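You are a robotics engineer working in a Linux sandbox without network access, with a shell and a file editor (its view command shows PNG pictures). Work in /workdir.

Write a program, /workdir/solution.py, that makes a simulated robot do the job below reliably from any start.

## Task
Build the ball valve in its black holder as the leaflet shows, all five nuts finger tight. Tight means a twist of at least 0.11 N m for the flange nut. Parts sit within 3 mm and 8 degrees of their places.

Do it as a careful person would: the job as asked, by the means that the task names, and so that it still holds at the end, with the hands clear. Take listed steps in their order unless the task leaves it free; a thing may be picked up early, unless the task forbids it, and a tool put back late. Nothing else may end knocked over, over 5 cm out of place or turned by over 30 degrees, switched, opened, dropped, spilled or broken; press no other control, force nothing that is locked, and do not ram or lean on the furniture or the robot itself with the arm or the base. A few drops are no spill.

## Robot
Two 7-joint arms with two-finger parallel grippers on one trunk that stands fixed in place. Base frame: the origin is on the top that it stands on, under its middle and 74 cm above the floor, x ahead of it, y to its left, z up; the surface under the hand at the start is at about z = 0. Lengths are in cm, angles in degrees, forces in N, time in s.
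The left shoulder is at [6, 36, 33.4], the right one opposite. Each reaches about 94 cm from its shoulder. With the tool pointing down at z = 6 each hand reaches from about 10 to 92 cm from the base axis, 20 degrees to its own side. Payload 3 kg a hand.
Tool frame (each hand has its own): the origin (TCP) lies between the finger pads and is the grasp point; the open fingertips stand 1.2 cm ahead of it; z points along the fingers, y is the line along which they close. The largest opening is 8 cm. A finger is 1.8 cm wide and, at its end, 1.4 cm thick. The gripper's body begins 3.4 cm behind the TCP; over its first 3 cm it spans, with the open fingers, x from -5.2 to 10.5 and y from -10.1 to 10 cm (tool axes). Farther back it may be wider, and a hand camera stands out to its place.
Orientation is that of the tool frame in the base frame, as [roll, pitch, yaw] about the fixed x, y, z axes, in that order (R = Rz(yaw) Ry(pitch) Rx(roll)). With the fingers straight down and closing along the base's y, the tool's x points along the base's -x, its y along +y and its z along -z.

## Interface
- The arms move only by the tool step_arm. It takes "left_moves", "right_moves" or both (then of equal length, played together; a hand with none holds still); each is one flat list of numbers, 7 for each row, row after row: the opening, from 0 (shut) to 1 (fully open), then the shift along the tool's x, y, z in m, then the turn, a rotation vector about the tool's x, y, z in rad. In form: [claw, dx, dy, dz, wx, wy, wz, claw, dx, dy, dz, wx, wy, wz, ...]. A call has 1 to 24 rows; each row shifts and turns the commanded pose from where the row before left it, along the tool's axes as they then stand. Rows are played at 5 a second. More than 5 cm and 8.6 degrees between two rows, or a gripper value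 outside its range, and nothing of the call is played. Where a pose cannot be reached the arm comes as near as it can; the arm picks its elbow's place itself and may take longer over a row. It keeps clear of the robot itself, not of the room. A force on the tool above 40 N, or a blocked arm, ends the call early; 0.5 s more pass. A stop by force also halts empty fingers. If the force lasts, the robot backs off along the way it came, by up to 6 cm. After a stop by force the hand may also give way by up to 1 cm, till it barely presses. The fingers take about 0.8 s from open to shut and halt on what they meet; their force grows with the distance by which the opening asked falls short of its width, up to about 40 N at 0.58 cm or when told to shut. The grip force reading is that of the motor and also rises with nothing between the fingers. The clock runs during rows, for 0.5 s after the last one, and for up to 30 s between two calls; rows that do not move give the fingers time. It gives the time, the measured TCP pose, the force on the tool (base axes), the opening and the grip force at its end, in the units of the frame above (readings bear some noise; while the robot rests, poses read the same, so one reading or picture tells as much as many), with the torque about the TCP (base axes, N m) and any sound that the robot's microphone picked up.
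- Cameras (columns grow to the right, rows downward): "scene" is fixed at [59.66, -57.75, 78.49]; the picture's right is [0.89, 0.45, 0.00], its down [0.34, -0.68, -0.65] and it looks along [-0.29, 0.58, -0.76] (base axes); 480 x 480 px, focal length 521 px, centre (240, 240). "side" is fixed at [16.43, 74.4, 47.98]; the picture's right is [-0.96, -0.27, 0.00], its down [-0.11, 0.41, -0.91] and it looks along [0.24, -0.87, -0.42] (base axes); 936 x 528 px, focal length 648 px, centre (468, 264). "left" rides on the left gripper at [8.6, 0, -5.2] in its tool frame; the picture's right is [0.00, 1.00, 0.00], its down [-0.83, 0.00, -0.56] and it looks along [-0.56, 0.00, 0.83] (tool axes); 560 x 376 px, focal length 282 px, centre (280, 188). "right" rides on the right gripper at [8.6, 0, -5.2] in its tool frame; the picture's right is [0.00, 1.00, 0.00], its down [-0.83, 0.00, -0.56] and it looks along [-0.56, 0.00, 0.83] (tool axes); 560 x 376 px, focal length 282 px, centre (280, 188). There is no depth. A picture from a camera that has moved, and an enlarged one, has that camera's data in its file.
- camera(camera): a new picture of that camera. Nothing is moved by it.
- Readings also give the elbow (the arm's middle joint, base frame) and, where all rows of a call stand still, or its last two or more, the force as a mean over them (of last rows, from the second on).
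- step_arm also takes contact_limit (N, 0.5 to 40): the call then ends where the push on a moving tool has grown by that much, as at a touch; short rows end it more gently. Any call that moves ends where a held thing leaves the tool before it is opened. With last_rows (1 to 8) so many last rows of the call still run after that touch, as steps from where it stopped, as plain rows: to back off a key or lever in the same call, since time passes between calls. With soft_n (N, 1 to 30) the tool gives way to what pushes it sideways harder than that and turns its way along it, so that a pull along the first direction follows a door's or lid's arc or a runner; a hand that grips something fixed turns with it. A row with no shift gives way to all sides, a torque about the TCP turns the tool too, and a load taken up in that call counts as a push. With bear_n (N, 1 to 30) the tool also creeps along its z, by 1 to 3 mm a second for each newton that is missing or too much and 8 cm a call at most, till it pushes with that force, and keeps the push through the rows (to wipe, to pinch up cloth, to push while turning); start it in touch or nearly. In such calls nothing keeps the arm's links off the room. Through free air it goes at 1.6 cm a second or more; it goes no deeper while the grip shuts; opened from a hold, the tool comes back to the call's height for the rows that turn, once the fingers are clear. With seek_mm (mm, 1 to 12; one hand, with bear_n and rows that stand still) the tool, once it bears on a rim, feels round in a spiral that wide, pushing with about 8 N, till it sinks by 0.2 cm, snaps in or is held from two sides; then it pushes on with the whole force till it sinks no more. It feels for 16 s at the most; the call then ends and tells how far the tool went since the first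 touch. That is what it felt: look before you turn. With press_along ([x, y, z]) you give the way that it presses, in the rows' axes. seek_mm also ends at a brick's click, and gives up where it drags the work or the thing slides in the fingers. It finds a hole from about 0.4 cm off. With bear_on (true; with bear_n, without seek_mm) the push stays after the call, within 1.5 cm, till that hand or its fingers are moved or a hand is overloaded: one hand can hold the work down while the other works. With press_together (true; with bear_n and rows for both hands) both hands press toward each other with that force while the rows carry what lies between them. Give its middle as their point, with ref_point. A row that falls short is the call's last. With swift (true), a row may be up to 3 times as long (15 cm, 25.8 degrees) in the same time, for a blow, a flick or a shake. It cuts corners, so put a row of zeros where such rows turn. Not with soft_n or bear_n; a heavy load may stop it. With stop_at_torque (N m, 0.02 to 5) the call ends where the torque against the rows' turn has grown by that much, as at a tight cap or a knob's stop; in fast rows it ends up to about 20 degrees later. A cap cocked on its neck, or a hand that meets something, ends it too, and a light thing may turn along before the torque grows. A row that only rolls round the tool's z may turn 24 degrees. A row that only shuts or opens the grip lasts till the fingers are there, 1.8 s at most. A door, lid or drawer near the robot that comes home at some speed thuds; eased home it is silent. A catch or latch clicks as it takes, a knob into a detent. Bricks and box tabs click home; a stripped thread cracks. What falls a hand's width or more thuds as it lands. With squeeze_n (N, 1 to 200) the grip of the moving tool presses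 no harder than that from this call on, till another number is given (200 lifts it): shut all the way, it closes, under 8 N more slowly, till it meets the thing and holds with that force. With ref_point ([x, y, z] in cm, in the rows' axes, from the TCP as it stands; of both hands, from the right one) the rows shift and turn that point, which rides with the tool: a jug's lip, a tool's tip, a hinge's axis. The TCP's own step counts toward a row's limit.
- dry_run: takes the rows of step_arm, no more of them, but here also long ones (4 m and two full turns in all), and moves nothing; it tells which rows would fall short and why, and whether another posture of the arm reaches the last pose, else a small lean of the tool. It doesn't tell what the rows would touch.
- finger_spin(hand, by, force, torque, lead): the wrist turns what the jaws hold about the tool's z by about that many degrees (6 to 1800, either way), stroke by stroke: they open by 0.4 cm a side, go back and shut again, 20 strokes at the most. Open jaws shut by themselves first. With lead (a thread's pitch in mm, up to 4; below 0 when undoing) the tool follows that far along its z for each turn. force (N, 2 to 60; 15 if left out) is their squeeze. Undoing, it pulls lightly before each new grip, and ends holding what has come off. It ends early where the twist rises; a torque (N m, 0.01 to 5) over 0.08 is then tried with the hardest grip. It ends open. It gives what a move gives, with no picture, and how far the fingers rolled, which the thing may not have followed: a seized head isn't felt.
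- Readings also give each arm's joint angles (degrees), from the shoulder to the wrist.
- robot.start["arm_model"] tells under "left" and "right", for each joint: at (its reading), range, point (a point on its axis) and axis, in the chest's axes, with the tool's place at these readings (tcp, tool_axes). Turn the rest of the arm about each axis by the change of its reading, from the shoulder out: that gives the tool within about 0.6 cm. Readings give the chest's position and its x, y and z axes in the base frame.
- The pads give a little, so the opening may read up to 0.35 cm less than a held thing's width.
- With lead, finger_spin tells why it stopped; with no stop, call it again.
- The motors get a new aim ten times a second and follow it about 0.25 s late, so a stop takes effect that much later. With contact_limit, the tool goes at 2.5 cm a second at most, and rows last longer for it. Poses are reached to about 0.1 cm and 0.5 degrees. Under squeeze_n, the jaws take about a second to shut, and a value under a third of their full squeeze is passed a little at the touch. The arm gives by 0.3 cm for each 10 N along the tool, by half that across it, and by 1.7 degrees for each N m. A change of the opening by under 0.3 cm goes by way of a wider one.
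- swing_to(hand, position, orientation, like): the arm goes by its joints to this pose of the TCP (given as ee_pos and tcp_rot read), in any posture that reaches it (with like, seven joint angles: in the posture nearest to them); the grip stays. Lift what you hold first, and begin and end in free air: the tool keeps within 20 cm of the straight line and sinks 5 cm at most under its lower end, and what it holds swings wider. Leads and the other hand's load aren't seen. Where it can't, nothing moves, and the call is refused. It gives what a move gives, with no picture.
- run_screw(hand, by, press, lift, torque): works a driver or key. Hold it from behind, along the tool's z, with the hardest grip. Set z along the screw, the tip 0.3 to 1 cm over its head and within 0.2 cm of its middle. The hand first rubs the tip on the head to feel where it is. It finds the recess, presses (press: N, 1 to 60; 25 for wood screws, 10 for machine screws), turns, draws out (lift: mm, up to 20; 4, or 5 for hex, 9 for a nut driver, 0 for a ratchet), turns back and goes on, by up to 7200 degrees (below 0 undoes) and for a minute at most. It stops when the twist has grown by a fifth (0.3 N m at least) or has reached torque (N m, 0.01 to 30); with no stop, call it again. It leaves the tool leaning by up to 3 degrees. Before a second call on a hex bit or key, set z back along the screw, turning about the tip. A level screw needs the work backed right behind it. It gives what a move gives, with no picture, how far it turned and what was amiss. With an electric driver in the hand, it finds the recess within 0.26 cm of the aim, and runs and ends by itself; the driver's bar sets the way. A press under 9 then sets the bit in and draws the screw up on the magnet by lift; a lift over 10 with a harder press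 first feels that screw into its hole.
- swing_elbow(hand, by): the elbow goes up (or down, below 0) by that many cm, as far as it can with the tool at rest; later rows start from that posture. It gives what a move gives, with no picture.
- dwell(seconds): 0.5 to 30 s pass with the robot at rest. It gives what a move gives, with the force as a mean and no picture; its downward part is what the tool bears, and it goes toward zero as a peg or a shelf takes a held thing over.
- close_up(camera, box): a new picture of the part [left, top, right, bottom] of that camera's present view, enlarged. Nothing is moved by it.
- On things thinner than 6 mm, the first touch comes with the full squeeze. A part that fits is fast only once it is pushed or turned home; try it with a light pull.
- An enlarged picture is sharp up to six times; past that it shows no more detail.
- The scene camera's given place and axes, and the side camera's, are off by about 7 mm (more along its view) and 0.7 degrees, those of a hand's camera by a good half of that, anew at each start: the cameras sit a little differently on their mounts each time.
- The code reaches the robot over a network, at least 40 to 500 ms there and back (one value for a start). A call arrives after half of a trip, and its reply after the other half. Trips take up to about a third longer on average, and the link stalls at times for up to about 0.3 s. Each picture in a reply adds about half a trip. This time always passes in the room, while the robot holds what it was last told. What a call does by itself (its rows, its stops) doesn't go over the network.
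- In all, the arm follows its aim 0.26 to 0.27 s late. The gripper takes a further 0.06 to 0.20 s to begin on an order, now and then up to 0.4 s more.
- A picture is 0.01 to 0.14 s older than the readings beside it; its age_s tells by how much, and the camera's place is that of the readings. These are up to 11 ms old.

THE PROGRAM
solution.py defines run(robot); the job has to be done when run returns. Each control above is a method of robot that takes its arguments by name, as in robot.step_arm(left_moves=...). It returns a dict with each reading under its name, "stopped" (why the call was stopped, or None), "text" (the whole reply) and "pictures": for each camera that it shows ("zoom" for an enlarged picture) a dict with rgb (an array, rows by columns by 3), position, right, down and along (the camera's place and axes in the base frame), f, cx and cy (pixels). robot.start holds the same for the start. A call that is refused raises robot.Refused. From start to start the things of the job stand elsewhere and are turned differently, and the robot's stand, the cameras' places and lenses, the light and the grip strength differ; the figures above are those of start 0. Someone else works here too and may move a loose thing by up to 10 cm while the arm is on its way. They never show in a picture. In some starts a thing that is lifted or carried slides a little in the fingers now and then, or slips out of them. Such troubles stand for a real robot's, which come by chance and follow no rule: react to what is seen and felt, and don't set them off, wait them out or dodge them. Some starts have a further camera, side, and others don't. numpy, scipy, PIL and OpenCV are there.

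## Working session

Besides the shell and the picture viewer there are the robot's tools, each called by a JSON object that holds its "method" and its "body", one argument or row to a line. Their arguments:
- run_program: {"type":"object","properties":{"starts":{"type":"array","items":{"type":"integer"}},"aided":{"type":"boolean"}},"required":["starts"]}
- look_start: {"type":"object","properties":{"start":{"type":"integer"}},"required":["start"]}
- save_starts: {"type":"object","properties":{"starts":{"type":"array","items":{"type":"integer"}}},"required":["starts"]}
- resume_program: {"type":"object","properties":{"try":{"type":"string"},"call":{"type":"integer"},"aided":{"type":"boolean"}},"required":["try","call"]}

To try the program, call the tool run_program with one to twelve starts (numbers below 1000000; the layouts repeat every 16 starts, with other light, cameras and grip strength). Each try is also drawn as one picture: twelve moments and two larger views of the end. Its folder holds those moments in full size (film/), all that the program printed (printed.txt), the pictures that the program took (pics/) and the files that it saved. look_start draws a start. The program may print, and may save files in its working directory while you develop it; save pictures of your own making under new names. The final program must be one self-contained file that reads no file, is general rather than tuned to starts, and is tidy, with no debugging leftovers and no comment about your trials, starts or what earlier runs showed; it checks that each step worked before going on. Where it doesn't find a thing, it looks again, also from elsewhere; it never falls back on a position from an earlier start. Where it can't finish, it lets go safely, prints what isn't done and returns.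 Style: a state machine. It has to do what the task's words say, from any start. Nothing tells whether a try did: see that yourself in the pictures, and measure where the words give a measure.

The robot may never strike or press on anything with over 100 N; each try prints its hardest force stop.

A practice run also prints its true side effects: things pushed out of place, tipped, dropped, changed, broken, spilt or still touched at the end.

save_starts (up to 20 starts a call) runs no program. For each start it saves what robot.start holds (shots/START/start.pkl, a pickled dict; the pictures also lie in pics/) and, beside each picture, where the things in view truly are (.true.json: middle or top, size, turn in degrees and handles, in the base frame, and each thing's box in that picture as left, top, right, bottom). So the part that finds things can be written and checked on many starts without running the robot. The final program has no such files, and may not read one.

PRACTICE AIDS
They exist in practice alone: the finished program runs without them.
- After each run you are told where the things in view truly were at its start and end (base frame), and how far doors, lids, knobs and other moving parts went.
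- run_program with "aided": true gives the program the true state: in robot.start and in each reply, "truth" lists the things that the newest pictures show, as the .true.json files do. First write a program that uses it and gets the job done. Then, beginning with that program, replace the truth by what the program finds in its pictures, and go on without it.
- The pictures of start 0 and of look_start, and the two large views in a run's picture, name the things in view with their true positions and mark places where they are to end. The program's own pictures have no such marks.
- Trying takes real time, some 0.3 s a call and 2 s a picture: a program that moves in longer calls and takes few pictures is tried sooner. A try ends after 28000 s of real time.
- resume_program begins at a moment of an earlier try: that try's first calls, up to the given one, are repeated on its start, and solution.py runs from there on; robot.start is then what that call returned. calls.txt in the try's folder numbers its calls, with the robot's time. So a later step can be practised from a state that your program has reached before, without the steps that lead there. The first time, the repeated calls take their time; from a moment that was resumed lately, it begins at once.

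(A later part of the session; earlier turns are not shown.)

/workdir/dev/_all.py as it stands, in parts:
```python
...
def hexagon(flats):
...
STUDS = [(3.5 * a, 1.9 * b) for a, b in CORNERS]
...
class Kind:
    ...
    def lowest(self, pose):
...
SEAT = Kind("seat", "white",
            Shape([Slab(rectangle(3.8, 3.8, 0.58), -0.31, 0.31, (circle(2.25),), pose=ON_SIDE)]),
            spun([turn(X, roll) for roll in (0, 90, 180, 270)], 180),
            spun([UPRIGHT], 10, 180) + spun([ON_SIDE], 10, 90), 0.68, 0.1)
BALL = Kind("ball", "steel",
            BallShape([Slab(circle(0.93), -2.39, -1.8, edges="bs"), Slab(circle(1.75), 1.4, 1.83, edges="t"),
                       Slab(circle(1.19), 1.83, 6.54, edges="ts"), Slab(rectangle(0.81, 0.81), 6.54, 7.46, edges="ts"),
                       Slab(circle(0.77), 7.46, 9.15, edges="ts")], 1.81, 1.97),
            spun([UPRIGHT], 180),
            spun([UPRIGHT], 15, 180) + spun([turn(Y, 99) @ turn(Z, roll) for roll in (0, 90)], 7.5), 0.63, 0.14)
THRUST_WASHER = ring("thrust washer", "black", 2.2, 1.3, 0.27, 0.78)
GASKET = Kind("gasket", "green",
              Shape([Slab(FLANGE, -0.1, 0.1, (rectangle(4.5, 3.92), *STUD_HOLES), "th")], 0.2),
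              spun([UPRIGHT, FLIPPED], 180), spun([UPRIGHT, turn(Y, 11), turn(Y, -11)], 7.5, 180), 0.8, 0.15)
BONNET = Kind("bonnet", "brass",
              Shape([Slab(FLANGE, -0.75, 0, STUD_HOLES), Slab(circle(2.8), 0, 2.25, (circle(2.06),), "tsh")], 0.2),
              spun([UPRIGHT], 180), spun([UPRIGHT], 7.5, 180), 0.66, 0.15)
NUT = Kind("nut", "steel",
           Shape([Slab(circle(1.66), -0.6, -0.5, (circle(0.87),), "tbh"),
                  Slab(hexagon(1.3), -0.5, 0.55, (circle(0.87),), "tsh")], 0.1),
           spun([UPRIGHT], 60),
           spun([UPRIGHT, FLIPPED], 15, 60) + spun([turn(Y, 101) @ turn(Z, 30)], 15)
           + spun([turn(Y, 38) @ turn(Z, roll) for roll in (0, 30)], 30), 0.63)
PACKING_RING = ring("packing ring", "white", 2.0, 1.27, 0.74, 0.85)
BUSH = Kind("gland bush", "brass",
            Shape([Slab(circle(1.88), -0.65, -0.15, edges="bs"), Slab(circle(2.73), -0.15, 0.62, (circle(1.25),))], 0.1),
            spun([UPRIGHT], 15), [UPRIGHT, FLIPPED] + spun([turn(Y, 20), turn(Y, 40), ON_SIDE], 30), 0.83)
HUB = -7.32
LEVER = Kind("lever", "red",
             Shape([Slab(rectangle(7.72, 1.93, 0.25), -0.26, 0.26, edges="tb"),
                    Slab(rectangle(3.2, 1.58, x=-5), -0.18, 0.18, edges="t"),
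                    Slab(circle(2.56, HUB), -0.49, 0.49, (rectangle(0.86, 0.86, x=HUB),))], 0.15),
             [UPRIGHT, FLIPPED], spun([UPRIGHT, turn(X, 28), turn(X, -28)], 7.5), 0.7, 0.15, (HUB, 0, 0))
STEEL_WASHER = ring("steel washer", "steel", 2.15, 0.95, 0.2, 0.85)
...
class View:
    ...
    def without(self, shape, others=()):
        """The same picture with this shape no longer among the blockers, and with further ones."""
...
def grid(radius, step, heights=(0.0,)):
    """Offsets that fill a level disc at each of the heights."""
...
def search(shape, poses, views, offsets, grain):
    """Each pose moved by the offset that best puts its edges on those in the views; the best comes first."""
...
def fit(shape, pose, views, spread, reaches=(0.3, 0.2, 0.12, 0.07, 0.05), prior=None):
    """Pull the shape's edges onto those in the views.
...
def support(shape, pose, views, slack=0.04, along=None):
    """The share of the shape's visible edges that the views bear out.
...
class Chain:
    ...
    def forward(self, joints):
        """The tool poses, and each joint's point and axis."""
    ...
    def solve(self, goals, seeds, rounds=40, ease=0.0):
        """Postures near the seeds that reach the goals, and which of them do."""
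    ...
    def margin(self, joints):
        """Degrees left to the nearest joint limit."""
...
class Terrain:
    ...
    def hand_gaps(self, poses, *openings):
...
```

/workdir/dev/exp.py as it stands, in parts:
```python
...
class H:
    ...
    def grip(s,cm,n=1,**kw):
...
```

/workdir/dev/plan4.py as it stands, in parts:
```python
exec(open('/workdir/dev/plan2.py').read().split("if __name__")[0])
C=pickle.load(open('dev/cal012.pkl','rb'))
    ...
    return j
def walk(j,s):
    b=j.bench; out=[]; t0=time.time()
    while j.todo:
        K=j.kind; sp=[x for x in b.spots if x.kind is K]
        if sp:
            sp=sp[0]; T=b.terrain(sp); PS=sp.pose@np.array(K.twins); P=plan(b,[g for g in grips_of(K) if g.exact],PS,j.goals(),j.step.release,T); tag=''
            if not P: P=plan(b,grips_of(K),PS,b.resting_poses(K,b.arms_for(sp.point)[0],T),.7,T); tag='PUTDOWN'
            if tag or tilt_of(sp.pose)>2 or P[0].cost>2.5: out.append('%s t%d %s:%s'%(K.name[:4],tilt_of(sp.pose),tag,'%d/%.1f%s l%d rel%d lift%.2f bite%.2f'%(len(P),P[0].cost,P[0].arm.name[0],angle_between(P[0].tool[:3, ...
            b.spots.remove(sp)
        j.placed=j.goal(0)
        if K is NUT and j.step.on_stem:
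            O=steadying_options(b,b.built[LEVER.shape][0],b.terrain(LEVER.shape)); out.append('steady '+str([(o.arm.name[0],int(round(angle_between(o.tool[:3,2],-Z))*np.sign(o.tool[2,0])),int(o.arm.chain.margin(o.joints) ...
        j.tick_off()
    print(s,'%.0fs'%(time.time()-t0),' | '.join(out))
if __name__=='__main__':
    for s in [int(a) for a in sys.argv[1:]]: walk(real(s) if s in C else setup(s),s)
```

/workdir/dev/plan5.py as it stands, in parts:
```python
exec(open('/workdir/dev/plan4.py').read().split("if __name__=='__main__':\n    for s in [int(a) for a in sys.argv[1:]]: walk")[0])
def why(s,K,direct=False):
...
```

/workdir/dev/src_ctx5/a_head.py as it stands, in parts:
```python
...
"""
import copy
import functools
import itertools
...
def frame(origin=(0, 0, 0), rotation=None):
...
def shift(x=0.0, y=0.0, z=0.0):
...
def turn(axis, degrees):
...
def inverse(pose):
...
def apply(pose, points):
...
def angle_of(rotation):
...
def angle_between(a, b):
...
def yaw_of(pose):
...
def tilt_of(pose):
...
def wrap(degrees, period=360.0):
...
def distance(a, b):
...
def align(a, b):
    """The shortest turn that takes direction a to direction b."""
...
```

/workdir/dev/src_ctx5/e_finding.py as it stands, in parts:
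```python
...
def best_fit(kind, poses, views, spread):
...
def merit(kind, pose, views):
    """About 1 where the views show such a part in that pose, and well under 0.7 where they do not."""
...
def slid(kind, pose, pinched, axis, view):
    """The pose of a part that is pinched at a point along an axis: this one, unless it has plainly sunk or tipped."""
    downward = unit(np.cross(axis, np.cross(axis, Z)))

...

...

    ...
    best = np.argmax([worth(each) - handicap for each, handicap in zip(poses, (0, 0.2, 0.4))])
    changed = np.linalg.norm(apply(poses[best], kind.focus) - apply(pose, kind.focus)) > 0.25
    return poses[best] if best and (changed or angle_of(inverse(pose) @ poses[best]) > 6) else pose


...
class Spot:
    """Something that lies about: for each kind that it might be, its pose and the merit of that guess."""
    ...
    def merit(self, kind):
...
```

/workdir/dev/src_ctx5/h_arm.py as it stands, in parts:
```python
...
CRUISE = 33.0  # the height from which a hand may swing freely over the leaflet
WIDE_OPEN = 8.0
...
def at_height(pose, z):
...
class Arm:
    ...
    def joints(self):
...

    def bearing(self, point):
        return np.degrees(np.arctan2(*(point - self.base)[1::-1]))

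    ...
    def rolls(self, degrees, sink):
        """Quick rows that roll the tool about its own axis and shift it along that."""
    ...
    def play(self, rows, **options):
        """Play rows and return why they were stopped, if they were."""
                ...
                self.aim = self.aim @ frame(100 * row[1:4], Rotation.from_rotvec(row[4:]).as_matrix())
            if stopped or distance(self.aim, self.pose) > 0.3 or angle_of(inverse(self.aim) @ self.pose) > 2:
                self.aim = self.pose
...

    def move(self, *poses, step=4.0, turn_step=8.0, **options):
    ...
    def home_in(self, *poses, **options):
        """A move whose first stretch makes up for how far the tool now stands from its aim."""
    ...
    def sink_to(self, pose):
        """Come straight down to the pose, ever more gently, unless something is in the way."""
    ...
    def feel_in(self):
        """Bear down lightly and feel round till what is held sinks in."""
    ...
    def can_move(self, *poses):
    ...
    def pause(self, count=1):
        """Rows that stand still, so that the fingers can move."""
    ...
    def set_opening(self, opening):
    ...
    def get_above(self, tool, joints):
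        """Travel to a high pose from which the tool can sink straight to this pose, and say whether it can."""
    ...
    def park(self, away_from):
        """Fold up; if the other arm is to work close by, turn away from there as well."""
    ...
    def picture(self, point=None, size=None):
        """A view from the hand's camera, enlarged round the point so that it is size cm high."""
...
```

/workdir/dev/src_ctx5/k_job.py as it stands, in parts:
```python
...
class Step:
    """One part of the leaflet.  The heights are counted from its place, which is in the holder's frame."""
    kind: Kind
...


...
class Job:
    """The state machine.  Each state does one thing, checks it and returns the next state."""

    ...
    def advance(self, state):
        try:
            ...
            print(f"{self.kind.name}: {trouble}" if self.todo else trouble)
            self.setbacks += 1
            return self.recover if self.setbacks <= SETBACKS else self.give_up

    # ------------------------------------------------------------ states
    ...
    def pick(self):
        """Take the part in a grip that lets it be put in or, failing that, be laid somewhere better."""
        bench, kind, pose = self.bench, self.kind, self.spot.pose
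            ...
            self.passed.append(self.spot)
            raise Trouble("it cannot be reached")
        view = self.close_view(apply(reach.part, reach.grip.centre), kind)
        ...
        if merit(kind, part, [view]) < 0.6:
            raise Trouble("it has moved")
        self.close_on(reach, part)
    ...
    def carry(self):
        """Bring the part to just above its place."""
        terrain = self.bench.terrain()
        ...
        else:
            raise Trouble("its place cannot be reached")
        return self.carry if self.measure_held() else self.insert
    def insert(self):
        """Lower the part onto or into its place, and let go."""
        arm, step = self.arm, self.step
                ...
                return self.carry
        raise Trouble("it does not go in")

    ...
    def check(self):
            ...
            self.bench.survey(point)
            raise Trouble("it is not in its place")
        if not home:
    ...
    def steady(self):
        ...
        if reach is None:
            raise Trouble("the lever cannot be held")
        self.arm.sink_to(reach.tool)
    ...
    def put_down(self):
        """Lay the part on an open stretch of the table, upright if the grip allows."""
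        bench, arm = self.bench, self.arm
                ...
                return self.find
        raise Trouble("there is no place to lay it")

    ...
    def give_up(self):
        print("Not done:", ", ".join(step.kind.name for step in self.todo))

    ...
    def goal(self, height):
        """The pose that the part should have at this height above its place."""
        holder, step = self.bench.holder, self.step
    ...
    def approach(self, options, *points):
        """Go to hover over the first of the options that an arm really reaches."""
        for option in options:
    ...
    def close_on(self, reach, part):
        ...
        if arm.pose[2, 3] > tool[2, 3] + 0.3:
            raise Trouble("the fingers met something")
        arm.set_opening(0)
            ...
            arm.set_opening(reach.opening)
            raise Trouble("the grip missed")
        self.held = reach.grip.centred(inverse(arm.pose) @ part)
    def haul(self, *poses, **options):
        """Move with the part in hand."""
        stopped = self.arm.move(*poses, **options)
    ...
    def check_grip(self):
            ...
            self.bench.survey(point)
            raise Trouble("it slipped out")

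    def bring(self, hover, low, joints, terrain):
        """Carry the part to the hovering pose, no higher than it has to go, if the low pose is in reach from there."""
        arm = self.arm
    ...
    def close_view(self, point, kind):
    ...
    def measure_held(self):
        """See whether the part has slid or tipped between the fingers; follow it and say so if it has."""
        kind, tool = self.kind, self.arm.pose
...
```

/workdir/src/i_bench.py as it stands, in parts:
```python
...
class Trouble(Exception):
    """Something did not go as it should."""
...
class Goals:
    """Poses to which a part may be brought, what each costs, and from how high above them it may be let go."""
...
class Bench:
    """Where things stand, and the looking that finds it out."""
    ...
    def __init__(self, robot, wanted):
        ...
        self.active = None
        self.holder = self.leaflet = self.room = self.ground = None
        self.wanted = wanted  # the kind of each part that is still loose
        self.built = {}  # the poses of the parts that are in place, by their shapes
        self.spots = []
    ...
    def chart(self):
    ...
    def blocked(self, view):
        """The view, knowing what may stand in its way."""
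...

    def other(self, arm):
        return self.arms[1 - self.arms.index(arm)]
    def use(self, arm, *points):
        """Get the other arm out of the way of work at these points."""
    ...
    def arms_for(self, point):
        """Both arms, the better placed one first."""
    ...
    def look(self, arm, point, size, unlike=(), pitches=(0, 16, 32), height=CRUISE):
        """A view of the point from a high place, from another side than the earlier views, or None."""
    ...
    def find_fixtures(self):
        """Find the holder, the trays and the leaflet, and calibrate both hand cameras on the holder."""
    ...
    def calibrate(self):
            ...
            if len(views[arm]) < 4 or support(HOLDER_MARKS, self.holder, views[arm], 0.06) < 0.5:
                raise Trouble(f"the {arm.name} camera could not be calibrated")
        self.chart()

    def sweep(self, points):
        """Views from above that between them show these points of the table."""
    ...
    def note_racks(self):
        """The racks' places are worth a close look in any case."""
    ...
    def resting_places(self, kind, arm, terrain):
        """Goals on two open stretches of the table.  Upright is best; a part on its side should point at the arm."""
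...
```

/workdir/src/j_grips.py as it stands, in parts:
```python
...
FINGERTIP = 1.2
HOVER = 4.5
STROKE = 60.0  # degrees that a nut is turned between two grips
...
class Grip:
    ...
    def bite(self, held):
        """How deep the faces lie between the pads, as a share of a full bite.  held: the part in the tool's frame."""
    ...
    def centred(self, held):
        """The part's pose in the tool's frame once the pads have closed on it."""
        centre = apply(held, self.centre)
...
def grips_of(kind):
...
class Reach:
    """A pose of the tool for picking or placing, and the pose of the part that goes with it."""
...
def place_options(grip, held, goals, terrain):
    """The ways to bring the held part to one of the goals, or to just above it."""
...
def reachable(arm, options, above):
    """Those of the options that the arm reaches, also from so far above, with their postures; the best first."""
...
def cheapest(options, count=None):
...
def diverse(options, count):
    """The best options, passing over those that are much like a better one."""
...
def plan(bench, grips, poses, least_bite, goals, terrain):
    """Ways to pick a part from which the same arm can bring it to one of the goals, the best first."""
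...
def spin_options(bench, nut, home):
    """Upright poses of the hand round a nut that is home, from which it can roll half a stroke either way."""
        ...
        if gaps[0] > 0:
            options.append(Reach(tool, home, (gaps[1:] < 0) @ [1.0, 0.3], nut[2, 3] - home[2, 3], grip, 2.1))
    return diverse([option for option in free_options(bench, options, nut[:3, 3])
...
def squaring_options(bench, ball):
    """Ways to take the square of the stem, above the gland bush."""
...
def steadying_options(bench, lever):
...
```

View /workdir/v/a.png

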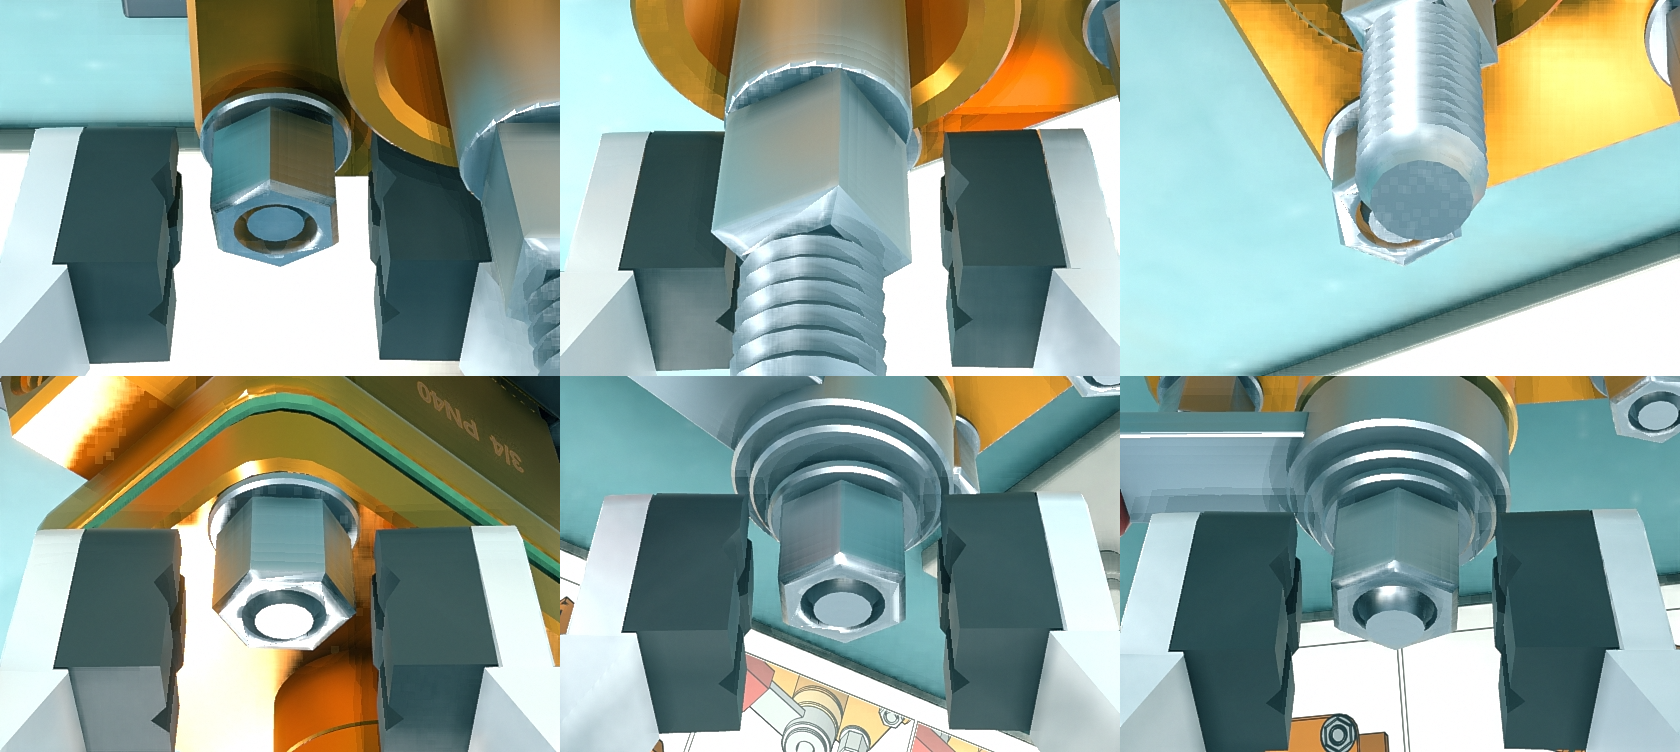

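```bash
cd /workdir; cat > src/k_nuts.py <<'EOF'
# ---------------------------------------------------------------- turning nuts

THREAD_PITCH = 0.125
SNUG = 0.1  # the twist, in N m, that ends the quick strokes
TIGHT = 0.17  # the twist that a nut is left with
TIGHT_ENOUGH = 0.135  # what has to do where the fingers keep slipping on the hexagon


class Spanner:
    """A hand that stands round a nut and turns it.  Rolls count clockwise as seen from above."""

    def __init__(self, bench, reach, nut):
        self.bench, self.arm, self.reach, self.nut = bench, reach.arm, reach, nut
        self.needed = TIGHT
        self.turned = 0.0  # degrees rolled with the hardest grip

    @property
    def height(self):
        """Of the nut above its place."""
        return max(self.nut[2, 3] - self.reach.part[2, 3], 0.0)

    def tool(self, roll):
        axis = self.reach.part[:3, 3]
        return shift(z=self.height) @ frame(axis) @ turn(Z, -roll) @ frame(-axis) @ self.reach.tool

    def fasten(self):
        """Run the nut down, tighten it and draw back."""
        self.arm.sink_to(self.tool(-STROKE / 2))
        snug = self.height < 0.2
        for _ in range(30):
            self.measure()
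            before = self.height
            if not snug:
                stopped = self.spin(STROKE, 1.1, stop_at_torque=SNUG)
                snug = stopped or before < 0.22
            elif (twist := self.tighten()) < self.needed:
                snug = twist > 0.06 or before < 0.1
                self.needed = max(self.needed - 0.012 * (twist > TIGHT_ENOUGH), TIGHT_ENOUGH)
            elif before > 0.3:  # jammed on the way down
                self.spin(-STROKE, 0)
                snug = False
            else:
                self.measure()
                self.arm.move(shift(z=HOVER) @ self.arm.aim)
                return
        raise Trouble("it does not get tight")

    def spin(self, stroke, claw, **options):
        """One turn in quick strokes; says whether they were stopped."""
        arm, rows = self.arm, []
        if angle_of(inverse(arm.pose) @ self.tool(-stroke / 2)) > 3 or distance(arm.pose, self.tool(0)) > 0.04:
            arm.home_in(self.tool(-stroke / 2))
        for opening, degrees, sink in ((claw, stroke, THREAD_PITCH * stroke / 360), (self.reach.opening, -stroke, 0)) * 6:
            arm.claw = opening
            rows += arm.pause() + arm.rolls(degrees, sink)
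        stopped = arm.play(rows, **options)
        if stopped:
            arm.set_opening(self.reach.opening)
        return bool(stopped)

    def tighten(self):
        """One slow stroke with the hardest grip, set square on the flats.  Returns the twist that the nut bore."""
        arm = self.arm
        roll = wrap(yaw_of(self.tool(0) @ inverse(self.reach.grip.tool)) - yaw_of(self.nut) + 5, 60) - 5
        arm.home_in(self.tool(roll))
        arm.set_opening(0)
        narrowest, twist, borne = arm.opening, SNUG, 0.0
        while roll < 0.6 * STROKE and borne < self.needed and 0.9 < arm.opening < narrowest + 0.1:
            degrees = float(np.clip(60 * (TIGHT - twist), 3, 8))
            arm.play(arm.rolls(degrees, THREAD_PITCH * degrees / 360))
            roll, self.turned = roll + degrees, self.turned + degrees
            twist = (twist + 3 * arm.torque) / 4
            if twist > self.needed - 0.055:
                twist = arm.steady_torque()
            narrowest, borne = min(narrowest, arm.opening), max(borne, twist)
        arm.set_opening(self.reach.opening)
        return borne

    def measure(self):
        """Follow the nut's height and the turn of its hexagon; the stem may hide it at some rolls."""
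        poses = [self.nut @ turn(Z, yaw) for yaw in range(0, 60, 10)]
        for roll in (None, -STROKE / 2, STROKE / 2, 0):
            if roll is not None:
                self.arm.home_in(self.tool(roll))
            view = self.bench.close_view(self.arm, self.nut[:3, 3], 4.2).without(NUT.shape)
            found = search(NUT.shape, poses, [view], grid(0, 1, np.arange(-0.25, 0.16, 0.04)), 0.05)[:2]
            nut, worth = best_fit(NUT, [pose for _, pose in found], [view], (0.02, 0.02, 0.1, 0.5, 0.5, 8))
            if worth > 0.85:
                self.nut = nut
                return
        raise Trouble("it is no longer to be seen")


EOF
cat > src/l_job.py <<'EOF'
# ---------------------------------------------------------------- the job


@dataclass(eq=False)
class Step:
    """One part of the leaflet.  The heights are counted from its place, which is in the holder's frame."""
    kind: Kind
    place: np.ndarray
    entry: float  # where it first meets what guides it
    release: float  # from where it finds home by itself
    on_stem: bool = False


def lever_place(yaw=0.0, sag=0.0):
    """The lever on the stem.  Till its nut is tight, its end hangs down by some degrees."""
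    return turn(Z, yaw) @ shift(z=11.05 + 0.02 * sag) @ turn(Y, sag) @ shift(x=-HUB)


STUD_NUTS = [Step(NUT, shift(*stud, 7.98), 1.35, 0.95) for stud in STUDS]
STEPS = [
    Step(SEAT, shift(-1.9, 0, 4), 4.15, 1.9),
    Step(SEAT, shift(1.9, 0, 4), 4.15, 1.9),
    Step(BALL, shift(z=4), 5.0, 0.3),
    Step(THRUST_WASHER, shift(z=6.0), 7.35, 4.3, True),
    Step(GASKET, shift(z=6.4), 2.45, 1.5),
    Step(BONNET, shift(z=7.3), 6.65, 1.5, True),
    *STUD_NUTS,
    Step(PACKING_RING, shift(z=8.87), 4.7, 1.5, True),
    Step(BUSH, shift(z=9.9), 3.95, 0.6, True),
    Step(LEVER, lever_place(), 2.65, 0.35, True),
    Step(STEEL_WASHER, shift(z=11.7), 1.6, 1.1, True),
    Step(NUT, shift(z=12.4), 1.4, 1.0, True),
]
STEM_TOP = 13.15
SAGS = (0, 3.5, 7)
LEVER_YAW = 2.5  # the last nut drags the stem clockwise through the play in the lever's hole; this evens that out
SETBACKS = 12  # how often one step may go wrong


class Job:
    """The state machine.  Each state does one thing, checks it and returns the next state."""

    def __init__(self, robot):
        self.todo = list(STEPS)
        self.bench = Bench(robot, [step.kind for step in STEPS])
        self.setbacks = 0
        self.spot = None  # where the present part lies
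        self.passed = []  # spots whose parts could not be taken
        self.tried = []  # ways of taking it that failed
        self.arm = self.grip = None
        self.held = None  # the part's pose in the tool's frame
        self.placing = self.twin = None  # how the hand will put it in
        self.placed = None  # where it was seen after that
        self.doubtful = []  # the stud nuts that may have eased since they were tightened
        self.rounds = 0  # how many of them have been tried again
        self.squared = False  # whether the stem is known to stand along the pipe

    @property
    def step(self):
        return self.todo[0]

    @property
    def kind(self):
        return self.step.kind

    def run(self):
        state = self.orient
        while state:
            state = self.advance(state)

    def advance(self, state):
        try:
            state = state()
        except Exception as trouble:
            print(f"{self.kind.name if self.todo else 'at the end'}: {trouble}")
            self.setbacks += 1
            state = self.recover
        return self.give_up if state and self.setbacks > SETBACKS else state

    def next_state(self):
        if not self.bench.calibrated:
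            return self.orient
        if self.held is not None:
            return self.put_down
        if self.placed is not None:
            return self.inspect
        if self.doubtful:
            return self.go_round
        if not self.todo:
            return self.finish
        return self.square_up if self.kind is LEVER and not self.squared else self.find

    # ------------------------------------------------------------ states

    def orient(self):
        self.bench.find_fixtures()
        return self.survey

    def survey(self):
        """Note where the parts lie.  The ball is tall, so its place has to be known exactly from the start."""
        self.bench.note_racks()
        self.bench.survey()
        self.bench.find(BALL)
        return self.find

    def find(self):
        others = [spot for spot in self.bench.spots if spot.kind is self.kind and spot not in self.passed]
        self.spot = self.bench.find(self.kind, self.passed if others else [])
        return self.pick

    def pick(self):
        """Take the part in a grip that lets it be put in or, failing that, be laid somewhere better."""
        bench, kind = self.bench, self.kind
        for options, onward in self.ways_to_pick():
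            options.sort(key=lambda option: sum(map(option.like, self.tried)))
            if reach := self.approach(options, self.goal(0)[:3, 3]):
                break
        else:
            self.passed.append(self.spot)
            raise Trouble("it cannot be reached")
        view = bench.close_view(self.arm, apply(reach.part, reach.grip.centre), min(2 * kind.reach + 2, 10))
        part = fit(kind.shape, reach.part, self.spot.views + [view], (0.1, 0.1, 0.05, 2, 2, 3), (0.2, 0.12, 0.07, 0.05))
        if merit(kind, part, [view]) < 0.6:
            raise Trouble("it has moved")
        self.tried.append(reach)
        self.close_on(reach, part)
        bench.spots.remove(self.spot)
        self.haul(shift(z=2) @ self.arm.aim, step=0.5)
        self.haul(shift(z=HOVER - 2) @ self.arm.aim)
        self.measure_held()
        self.tried = []
        return onward

    def carry(self):
        """Bring the part to just above its place."""
        terrain = self.bench.terrain()
        options = place_options(self.grip, self.held, self.goals(), terrain)
        for option in diverse(reachable(self.arm, options, self.step.entry + 3), 4):
            self.placing, self.twin = option, inverse(self.goal(0)) @ option.part
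            if self.bring(self.tool(self.step.entry + 1.3), self.tool(option.lift), option.joints, terrain):
                break
        else:
            raise Trouble("its place cannot be reached")
        if self.measure_held():
            raise_again = self.carry
            self.setbacks += 1
            return raise_again
        return self.insert

    def insert(self):
        """Lower the part onto or into its place, and let go."""
        arm, step = self.arm, self.step
        nudges = [(0, 0), (0, 0)] + [radius * n for radius in (0.08, 0.16) for n in hexagon(1).normals]
        for attempt, nudge in enumerate(nudges):
            if step.on_stem:
                self.measure_stem([self.bench.close_view(arm, apply(self.bench.holder, [0, 0, 11.5]), 5)])
            heights = [step.entry + 0.65, step.entry + 0.35, *np.linspace(step.entry + 0.1, self.placing.lift + 0.03, 5)]
            way = [shift(*nudge) @ self.tool(height) for height in heights]
            if not arm.move(way[0], step=0.25, contact_limit=4) and not arm.home_in(way[1], step=0.15, contact_limit=4):
                arm.home_in(*way[2:], step=0.15, contact_limit=4)
            self.check_grip()
            if attempt in ((0, 1, 2) if step.kind is NUT else (1,)) and not self.grip.thin and not self.is_in():
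                arm.feel_in()
                self.check_grip()
            if self.is_in():
                self.placed = arm.pose @ self.held
                self.let_go(self.placing.opening)
                return self.check
            self.haul(at_height(arm.aim, self.tool(step.entry + 1.3)[2, 3]), step=0.5)
            if self.measure_held():
                self.setbacks += 1
                return self.carry
        self.squared = False
        raise Trouble("it does not go in")

    def check(self):
        """Draw back and see where the part has come to rest."""
        point, views = apply(self.goal(0), self.kind.focus), []
        for rise in (6, 10):
            self.arm.move(shift(z=rise) @ self.arm.aim)
            views.append(self.bench.close_view(self.arm, point + 2.5 * Z * (point[2] < 10), 10))
        return self.inspect(views)

    def inspect(self, views=()):
        """Look at the part's place, from further sides while there is doubt."""
        bench, kind, views = self.bench, self.kind, list(views)
        point, worth, home = apply(self.goal(0), kind.focus), 0.0, False
        for arm in [self.arm] * 5 + [bench.other(self.arm)] * 2:
            if len(views) > 1:
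                self.measure_stem(views)
                self.placed, worth = self.seek_placed(views)
                home = self.height(self.placed) < (self.step.release + 0.15 if kind is NUT else 0.22)
            if len(views) > 4 or len(views) > 2 and home and worth > 0.7 or home and worth > 0.8:
                break
            if view := bench.look(arm, point + 2.5 * Z * (point[2] < 10), 12, views):
                views.append(bench.blocked(view))
        if worth > 0.6 and home:
            return self.tick_off if kind is not NUT else self.steady if self.step.on_stem else self.screw
        pose, self.placed, self.squared = self.placed, None, False
        if worth <= 0.6:
            bench.survey(point)
            raise Trouble("it is not in its place")
        self.spot = Spot(pose[:3, 3], {kind: (pose, worth)}, views)
        bench.spots.append(self.spot)
        self.setbacks += 1
        return self.pick

    def square_up(self):
        """Turn the ball along the pipe by the square of its stem, so that the lever will fit."""
        bench, yaw = self.bench, self.stem_yaw()
        if reach := self.approach(squaring_options(bench, self.ball)):
            self.arm.sink_to(reach.raised)
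            self.arm.set_opening(0)
            gripped = abs(self.arm.opening - reach.grip.width) < 0.12
            if gripped:
                self.swivel(-yaw)
                bench.built[BALL.shape] = [bench.holder @ turn(Z, -yaw) @ inverse(bench.holder) @ self.ball]
            self.arm.set_opening(reach.opening)
            self.arm.move(shift(z=HOVER) @ self.arm.aim)
            if not gripped:
                raise Trouble("the square of the stem was missed")
        self.squared = True
        return self.find

    def steady(self):
        """Keep the lever along the pipe with one hand, so that the stem cannot turn with its nut."""
        self.fork_lever(self.measure_lever())
        return self.screw

    def screw(self):
        self.placed = self.fasten(self.placed, self.goal(0)).nut
        if self.step is STUD_NUTS[-1]:
            self.doubtful = [0, 1, 2]
        return self.tick_off

    def go_round(self):
        """Tightening one stud nut eases the others, so go round till each bears its twist without giving."""
        nuts, index = self.bench.built[NUT.shape], self.doubtful[0]
        spanner = self.fasten(nuts[index], self.bench.holder @ STUD_NUTS[index].place)
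        nuts[index] = spanner.nut
        self.rounds += 1
        self.doubtful.pop(0)
        if spanner.turned > 20 and self.rounds < 8:
            self.doubtful = [(index + k) % 4 for k in (1, 2, 3)]
        return self.next_state()

    def put_down(self):
        """Lay the part on an open stretch of the table, upright if the grip allows."""
        bench, arm = self.bench, self.arm
        terrain = bench.terrain()
        options = place_options(self.grip, self.held, bench.resting_places(self.kind, arm, terrain), terrain)
        for option in diverse(reachable(arm, cheapest(options, 150), 6), 4):
            low = shift(z=0.03) @ option.raised
            if self.bring(shift(z=1.5) @ low, low, option.joints, terrain):
                self.haul(low, step=0.2, contact_limit=4)
                self.let_go(option.opening)
                bench.spots.append(Spot(option.part[:3, 3], {self.kind: (option.part, 1.5)}))
                self.setbacks += 1
                return self.next_state()
        raise Trouble("there is no place to lay it")

    def tick_off(self):
        self.bench.built.setdefault(self.kind.shape, []).append(self.placed)
        self.bench.wanted.remove(self.kind)
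        self.bench.chart()
        self.todo.pop(0)
        self.setbacks, self.passed, self.placed = 0, [], None
        return self.next_state()

    def recover(self):
        self.free_lever()
        return self.next_state()

    def finish(self):
        """Let go of the lever, see that it lies along the pipe and take the hands away."""
        self.free_lever()
        yaw = self.measure_lever()
        if abs(yaw - LEVER_YAW) > 3:
            self.fork_lever(yaw)
            raise Trouble("the lever had to be set straight")
        self.withdraw()
        print("The valve is built.")

    def give_up(self):
        """Lay down what is held, take the hands away and say what is left."""
        for action in (self.free_lever, self.put_down, self.lower_and_release, self.withdraw):
            if self.held is not None or action in (self.free_lever, self.withdraw):
                with contextlib.suppress(Exception):
                    action()
        left = ["the stud nuts' last tightening"] * bool(self.doubtful) + [step.kind.name for step in self.todo]
        print("Not done:", ", ".join(left or ["setting the lever along the pipe"]))

    # ------------------------------------------------------------ places

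    @property
    def ball(self):
        return self.bench.built[BALL.shape][0]

    def stem_yaw(self):
        return wrap(yaw_of(self.ball) - yaw_of(self.bench.holder), 180)

    def goal(self, height):
        """The pose that the part should have at this height above its place."""
        holder, step = self.bench.holder, self.step
        pose = shift(z=height) @ holder @ step.place
        if not step.on_stem:
            return pose
        along = min(step.kind.lowest(pose), STEM_TOP) - self.ball[2, 3]
        lean = (apply(self.ball, along * Z) - holder[:3, 3]) * [1, 1, 0]
        return frame(lean * (np.clip((height - 2.5) / 2, 0, 1) if step.kind is BONNET else 1)) @ pose

    def goals(self):
        return Goals(self.goal(0) @ np.array(self.kind.twins), np.zeros(len(self.kind.twins)), self.step.release)

    def tool(self, height):
        return self.goal(height) @ self.twin @ inverse(self.held)

    def height(self, part):
        return (apply(part, self.kind.focus) - apply(self.goal(0), self.kind.focus))[2]

    def is_in(self):
        return self.height(self.arm.pose @ self.held) < self.step.release + 0.15

    def ways_to_pick(self):
        """Lists of ways to pick the part, each with the state that follows; firm grips come first."""
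        bench, kind = self.bench, self.kind
        terrain, poses = bench.terrain(self.spot), self.spot.pose @ np.array(kind.twins)
        exact = [grip for grip in grips_of(kind) if grip.exact]
        for least_bite in (0.6, 0.35):
            yield plan(bench, exact, poses, least_bite, self.goals(), terrain), self.carry
            rests = bench.resting_places(kind, bench.arms_for(self.spot.point)[0], terrain)
            yield plan(bench, grips_of(kind), poses, least_bite, rests, terrain), self.put_down

    # ------------------------------------------------------------ moves

    def approach(self, options, *points):
        """Go to hover over the first of the options that an arm really reaches."""
        for option in options:
            self.bench.use(option.arm, option.tool[:3, 3], *points)
            self.arm, self.grip = option.arm, option.grip
            if self.arm.get_above(option.raised, option.joints):
                self.arm.claw = min(option.opening, WIDE_OPEN)
                if not self.arm.move(shift(z=HOVER) @ option.raised):
                    return option
        return None

    def close_on(self, reach, part):
        arm = self.arm
        tool = shift(z=reach.lift) @ part @ inverse(reach.part) @ reach.tool
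        arm.sink_to(tool)
        if arm.pose[2, 3] > tool[2, 3] + 0.3:
            raise Trouble("the fingers met something")
        arm.set_opening(0)
        if abs(arm.opening - reach.grip.width + 0.1) > 0.3:
            arm.set_opening(reach.opening)
            raise Trouble("the grip missed")
        self.held = reach.grip.centred(inverse(arm.pose) @ part)

    def haul(self, *poses, **options):
        """Move with the part in hand."""
        stopped = self.arm.move(*poses, **options)
        self.check_grip()
        return stopped

    def check_grip(self):
        if self.arm.opening < 0.3:
            point = self.arm.pose[:3, 3]
            self.let_go(WIDE_OPEN)
            self.bench.survey(point)
            raise Trouble("it slipped out")

    def bring(self, hover, low, joints, terrain):
        """Carry the part to the hovering pose, no higher than it has to go, if the low pose is in reach from there."""
        arm = self.arm
        self.bench.use(arm, hover[:3, 3])
        way = arm.chain.forward(np.linspace(arm.joints, arm.chain.solve(hover[None], joints[None])[0][0], 61))[0]
        way[0], way[-1] = arm.aim, hover
        load = apply(self.held, self.kind.shape.hull)
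        gaps = np.minimum(terrain.hand_gaps(way, self.grip.width), terrain.gaps(way, load))[:, 2]
        needed = ndimage.maximum_filter1d(way[:, 2, 3] - gaps + 2, 9)
        needed[0], needed[-1] = max(needed[0], way[0, 2, 3]), max(needed[-1], hover[2, 3])
        heights = np.minimum(np.maximum.accumulate(needed), np.maximum.accumulate(needed[::-1])[::-1])
        path = [at_height(pose, z) for pose, z in zip(way[::4], heights[::4])]
        if heights.max() < 2 * CRUISE and arm.can_move(*path, low):
            return not self.haul(*path, hover)
        arrived = arm.get_above(low, joints)
        self.check_grip()
        return arrived and not self.haul(hover)

    def let_go(self, opening):
        self.arm.set_opening(opening)
        self.held = None

    def lower_and_release(self):
        gap = self.bench.terrain().gaps(self.arm.aim[None], apply(self.held, self.kind.shape.hull))[0, 0]
        self.arm.move(shift(z=0.2 - gap) @ self.arm.aim, step=0.25, contact_limit=4)
        self.let_go(self.grip.width + 1)

    def withdraw(self):
        for arm in sorted(self.bench.arms, key=lambda arm: arm is not self.bench.active):
            if arm.parked is None:
                arm.park(arm.base + 50 * X)

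    def swivel(self, degrees):
        """Turn the hand about the stem."""
        holder = self.bench.holder
        turns = [holder @ turn(Z, part) @ inverse(holder) for part in np.linspace(0, degrees, 2 + int(abs(degrees) / 4))]
        if self.arm.move(*[change @ self.arm.aim for change in turns[1:]], step=0.7, turn_step=4):
            raise Trouble("the stem does not turn")

    def fork_lever(self, yaw):
        """Set the fingers loosely round the lever's end, which must stay free to rise, and turn it along the pipe."""
        bench = self.bench
        reach = self.approach(steadying_options(bench, bench.holder @ lever_place(yaw, SAGS[1])))
        if reach is None:
            raise Trouble("the lever cannot be held")
        self.arm.steadying = True
        if self.arm.sink_to(reach.tool):
            raise Trouble("the fingers met the lever")
        self.arm.set_opening(reach.grip.width + 0.25)
        self.swivel(LEVER_YAW - yaw)
        bench.built[LEVER.shape] = [bench.holder @ lever_place(LEVER_YAW, SAGS[1])]
        bench.chart()

    def free_lever(self):
        for arm in self.bench.arms:
            if arm.steadying:
                arm.set_opening(4)
                arm.steadying = False
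                self.bench.chart()
                arm.move(shift(z=HOVER) @ arm.aim, step=1.5)

    def fasten(self, nut, home):
        reach = self.approach(spin_options(self.bench, nut, home))
        if reach is None:
            raise Trouble("the fingers cannot get at the nut")
        spanner = Spanner(self.bench, reach, nut)
        spanner.fasten()
        return spanner

    # ------------------------------------------------------------ measuring

    def measure_held(self):
        """See whether the part has slid or tipped between the fingers; follow it and say so if it has."""
        kind, tool = self.kind, self.arm.pose
        before = tool @ self.held
        view = self.bench.close_view(self.arm, apply(before, kind.focus) - 0.4 * Z, min(2 * kind.reach + 3, 12))
        after = slid(kind, before, apply(before, self.grip.centre), tool[:3, 1], view)
        if after is before or apply(inverse(tool) @ after, kind.shape.hull)[:, 2].min() > FINGERTIP:
            return False
        self.held = inverse(tool) @ after
        return True

    def measure_stem(self, views):
        """Follow the ball, which is free to turn and to lean a little."""
        bench = self.bench
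        if BALL.shape in bench.built:
            load = [] if self.held is None else [(self.kind.shape, self.arm.pose @ self.held)]
            upright = bench.holder @ shift(z=4) @ turn(Z, self.stem_yaw())
            spread = (0.03, 0.03, 0.02, 1.5, 1.5, 0 if self.squared else 3 if BONNET.shape in bench.built else 15)
            clear = [view.without(BALL.shape, load) for view in views]
            bench.built[BALL.shape] = [fit(BALL.shape, self.ball, clear, spread, (0.2, 0.12, 0.07, 0.05, 0.04), upright)]

    def measure_lever(self):
        """Look at the lever on the stem and return its turn from the pipe."""
        bench, views = self.bench, []
        middle = apply(bench.holder @ lever_place(), -2 * X)
        for arm in [bench.active] * 2 + [bench.other(bench.active)] * 2:
            if view := bench.look(arm, middle, 17, views):
                views.append(bench.blocked(view).without(LEVER.shape))
            if len(views) > 1:
                poses = [bench.holder @ lever_place(yaw, sag) for yaw in np.arange(-45, 46, 1.5) for sag in SAGS]
                found = [pose for _, pose in search(LEVER.shape, poses, views, grid(0, 1), LEVER.grain)[:3]]
                lever, worth = best_fit(LEVER, found, views, (0.1, 0.15, 0.15, 1, 2, 1))
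                if worth > 0.7:
                    bench.built[LEVER.shape] = [lever]
                    return yaw_of(inverse(bench.holder) @ lever)
        raise Trouble("the lever is not to be seen")

    def seek_placed(self, views):
        """The pose of the part that has been let go, at home unless it is plainly higher, and its merit."""
        kind, goal = self.kind, self.goal(0)
        poses = [goal @ turn(Z, yaw) for yaw in (range(0, 60, 10) if kind is NUT else [0])]
        if kind is LEVER:
            poses = [goal @ inverse(lever_place()) @ lever_place(yaw, sag) for yaw in range(-9, 10, 3) for sag in SAGS]
        offsets = grid(0.1, 0.1, np.arange(0, self.step.entry + 0.5, 0.1))
        low, high = ([pose for _, pose in search(kind.shape, poses, views, each, kind.grain)[:2]]
                     for each in (grid(0, 1), offsets))
        home = best_fit(kind, low, views, (0.05, 0.05, 0.04, 1, 1, 3))
        elsewhere = best_fit(kind, high, views, (0.05, 0.05, 0.15, 3, 3, 6))
        return elsewhere if elsewhere[1] > home[1] + 0.08 else home


def run(robot):
    Job(robot).run()
EOF
rm src/k_job.py
cat > /tmp/ed3.py <<'EOF'
from dev.sub import sub
f='src/l_job.py'
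sub(f,'''            raise_again = self.carry
            self.setbacks += 1
            return raise_again
''','''            self.setbacks += 1
            return self.carry
''')
sub('src/a_head.py','import copy\n','import contextlib\nimport copy\n')
f='src/h_arm.py'
sub(f,"angle_of(inverse(self.aim) @ self.pose) > 2:","angle_of(inverse(self.aim) @ self.pose) > 5:")
sub(f,'''    def bearing(self, point):''','''    def steady_torque(self):
        """The mean of several fresh readings."""
        samples = []
        for _ in range(5):
            self.play(self.pause())
            samples.append(self.torque)
        return float(np.mean(samples))

    def bearing(self, point):''')
f='src/i_bench.py'
sub(f,'''        self.holder = self.leaflet = self.room = self.ground = None
''','''        self.holder = self.leaflet = self.room = self.ground = None
        self.calibrated = False
''')
sub(f,'''                raise Trouble(f"the {arm.name} camera could not be calibrated")
        self.chart()
''','''                raise Trouble(f"the {arm.name} camera could not be calibrated")
        self.calibrated = True
        self.chart()
''')
sub(f,'''    def other(self, arm):''','''    def close_view(self, arm, point, size):
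        return self.blocked(arm.picture(point, size))

    def other(self, arm):''')
f='src/e_finding.py'
sub(f,'''    changed = np.linalg.norm(apply(poses[best], kind.focus) - apply(pose, kind.focus)) > 0.25
    return poses[best] if best and (changed or angle_of(inverse(pose) @ poses[best]) > 6) else pose''','''    changed = np.linalg.norm(apply(poses[best], kind.focus) - apply(pose, kind.focus)) > 0.25 \\
        or angle_of(inverse(pose) @ poses[best]) > 6
    plain = support(kind.shape, poses[best], [view], 0.06) > 0.7 * kind.clarity
    return poses[best] if best and changed and plain else pose''')
f='src/j_grips.py'
sub(f,'''            options.append(Reach(tool, home, (gaps[1:] < 0) @ [1.0, 0.3], nut[2, 3] - home[2, 3], grip, 2.1))''',
'''            behind_stem = angle_between(tool[:2, 0], (bench.holder - home)[:2, 3]) < 45 and home[2, 3] < 10
            cost = (gaps[1:] < 0) @ [1.0, 0.3] + 0.4 * behind_stem
            options.append(Reach(tool, home, cost, max(nut[2, 3] - home[2, 3], 0), grip, 2.1))''')
s=open('dev/plan4.py').read()
a=s.index('def walk'); b=s.index("if __name__")
s=s[:a]+'''def walk(j,s):
    b=j.bench; out=[]; t0=time.time(); b.calibrated=True
    while j.todo:
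        K=j.kind; sp=[x for x in b.spots if x.kind is K]
        if K is LEVER: O=squaring_options(b,j.ball); out.append('square %d %s'%(len(O),O and '%.1f lift %.2f'%(O[0].cost,O[0].lift)))
        if sp:
            j.spot=sp=sp[0]; chain=[]
            for it in range(4):
                t1=time.time(); P=[]
                for n,(P,onward) in enumerate(j.ways_to_pick()):
                    if P: break
                if not P: chain.append('NONE %s'%apply(inverse(b.holder),sp.point).round()); break
                p=P[0]
                if n or it or tilt_of(sp.pose)>2 or p.cost>2.5: chain.append('t%d w%d %d/%.1f%s l%d bite%.1f %.0fs'%(tilt_of(sp.pose),n,len(P),p.cost,p.arm.name[0],angle_between(p.tool[:3,2],-Z),p.grip.bite(p.held),time.time()-t1))
                if onward==j.carry: break
                T=b.terrain(sp); O=reachable(p.arm,cheapest(place_options(p.grip,p.held,b.resting_places(K,p.arm,T),T),150),6)
                if not O: chain.append('NOPLACE'); break
                Q=O[0].part; chain.append('>t%d drop%.1f at%s'%(tilt_of(Q),O[0].lift,apply(inverse(b.holder),Q[:3,3])[:2].round()))
                if 5<tilt_of(Q)<40: Q=align(Q[:3,2],Z)@frame(rotation=Q[:3,:3]); Q=shift(*O[0].part[:2,3],K.lowest(O[0].part)-K.lowest(Q))@Q
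                sp.guesses={K:(Q,1.)}; sp.point=Q[:3,3]
            if chain: out.append(K.name[:4]+' '+' '.join(chain))
            b.spots.remove(sp)
        j.placed=j.goal(0)
        if K is NUT and j.step.on_stem:
            O=steadying_options(b,b.holder@lever_place(0,3.5)); out.append('steady '+str([(o.arm.name[0],int(round(angle_between(o.tool[:3,2],-Z))*np.sign(o.tool[2,0])),int(o.arm.chain.margin(o.joints))) for o in O[:2]]))
        if K is NUT:
            O=spin_options(b,shift(z=.8)@j.placed,j.placed)
            if not O or O[0].cost>1.5: out.append('spin %d %s'%(len(O),O and round(O[0].cost,1)))
        j.tick_off()
    print(s,'%.0fs'%(time.time()-t0),' | '.join(out))
'''+s[b:]
open('dev/plan4.py','w').write(s)
EOF
python3 - < /tmp/ed3.py; export OMP_NUM_THREADS=1; (python3 dev/plan4.py 0 1 2 3 4 5 6 7 > /tmp/a.txt 2>&1 &  python3 dev/plan4.py 8 9 10 11 12 13 14 15 > /tmp/b.txt 2>&1; wait); cat /tmp/a.txt /tmp/b.txt
```

```text
  File "/workdir/dev/plan4.py", line 45
    if __name__")[0])
               ^
SyntaxError: unterminated string literal (detected at line 45)
  File "/workdir/dev/plan4.py", line 45
    if __name__")[0])
               ^
SyntaxError: unterminated string literal (detected at line 45)
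```

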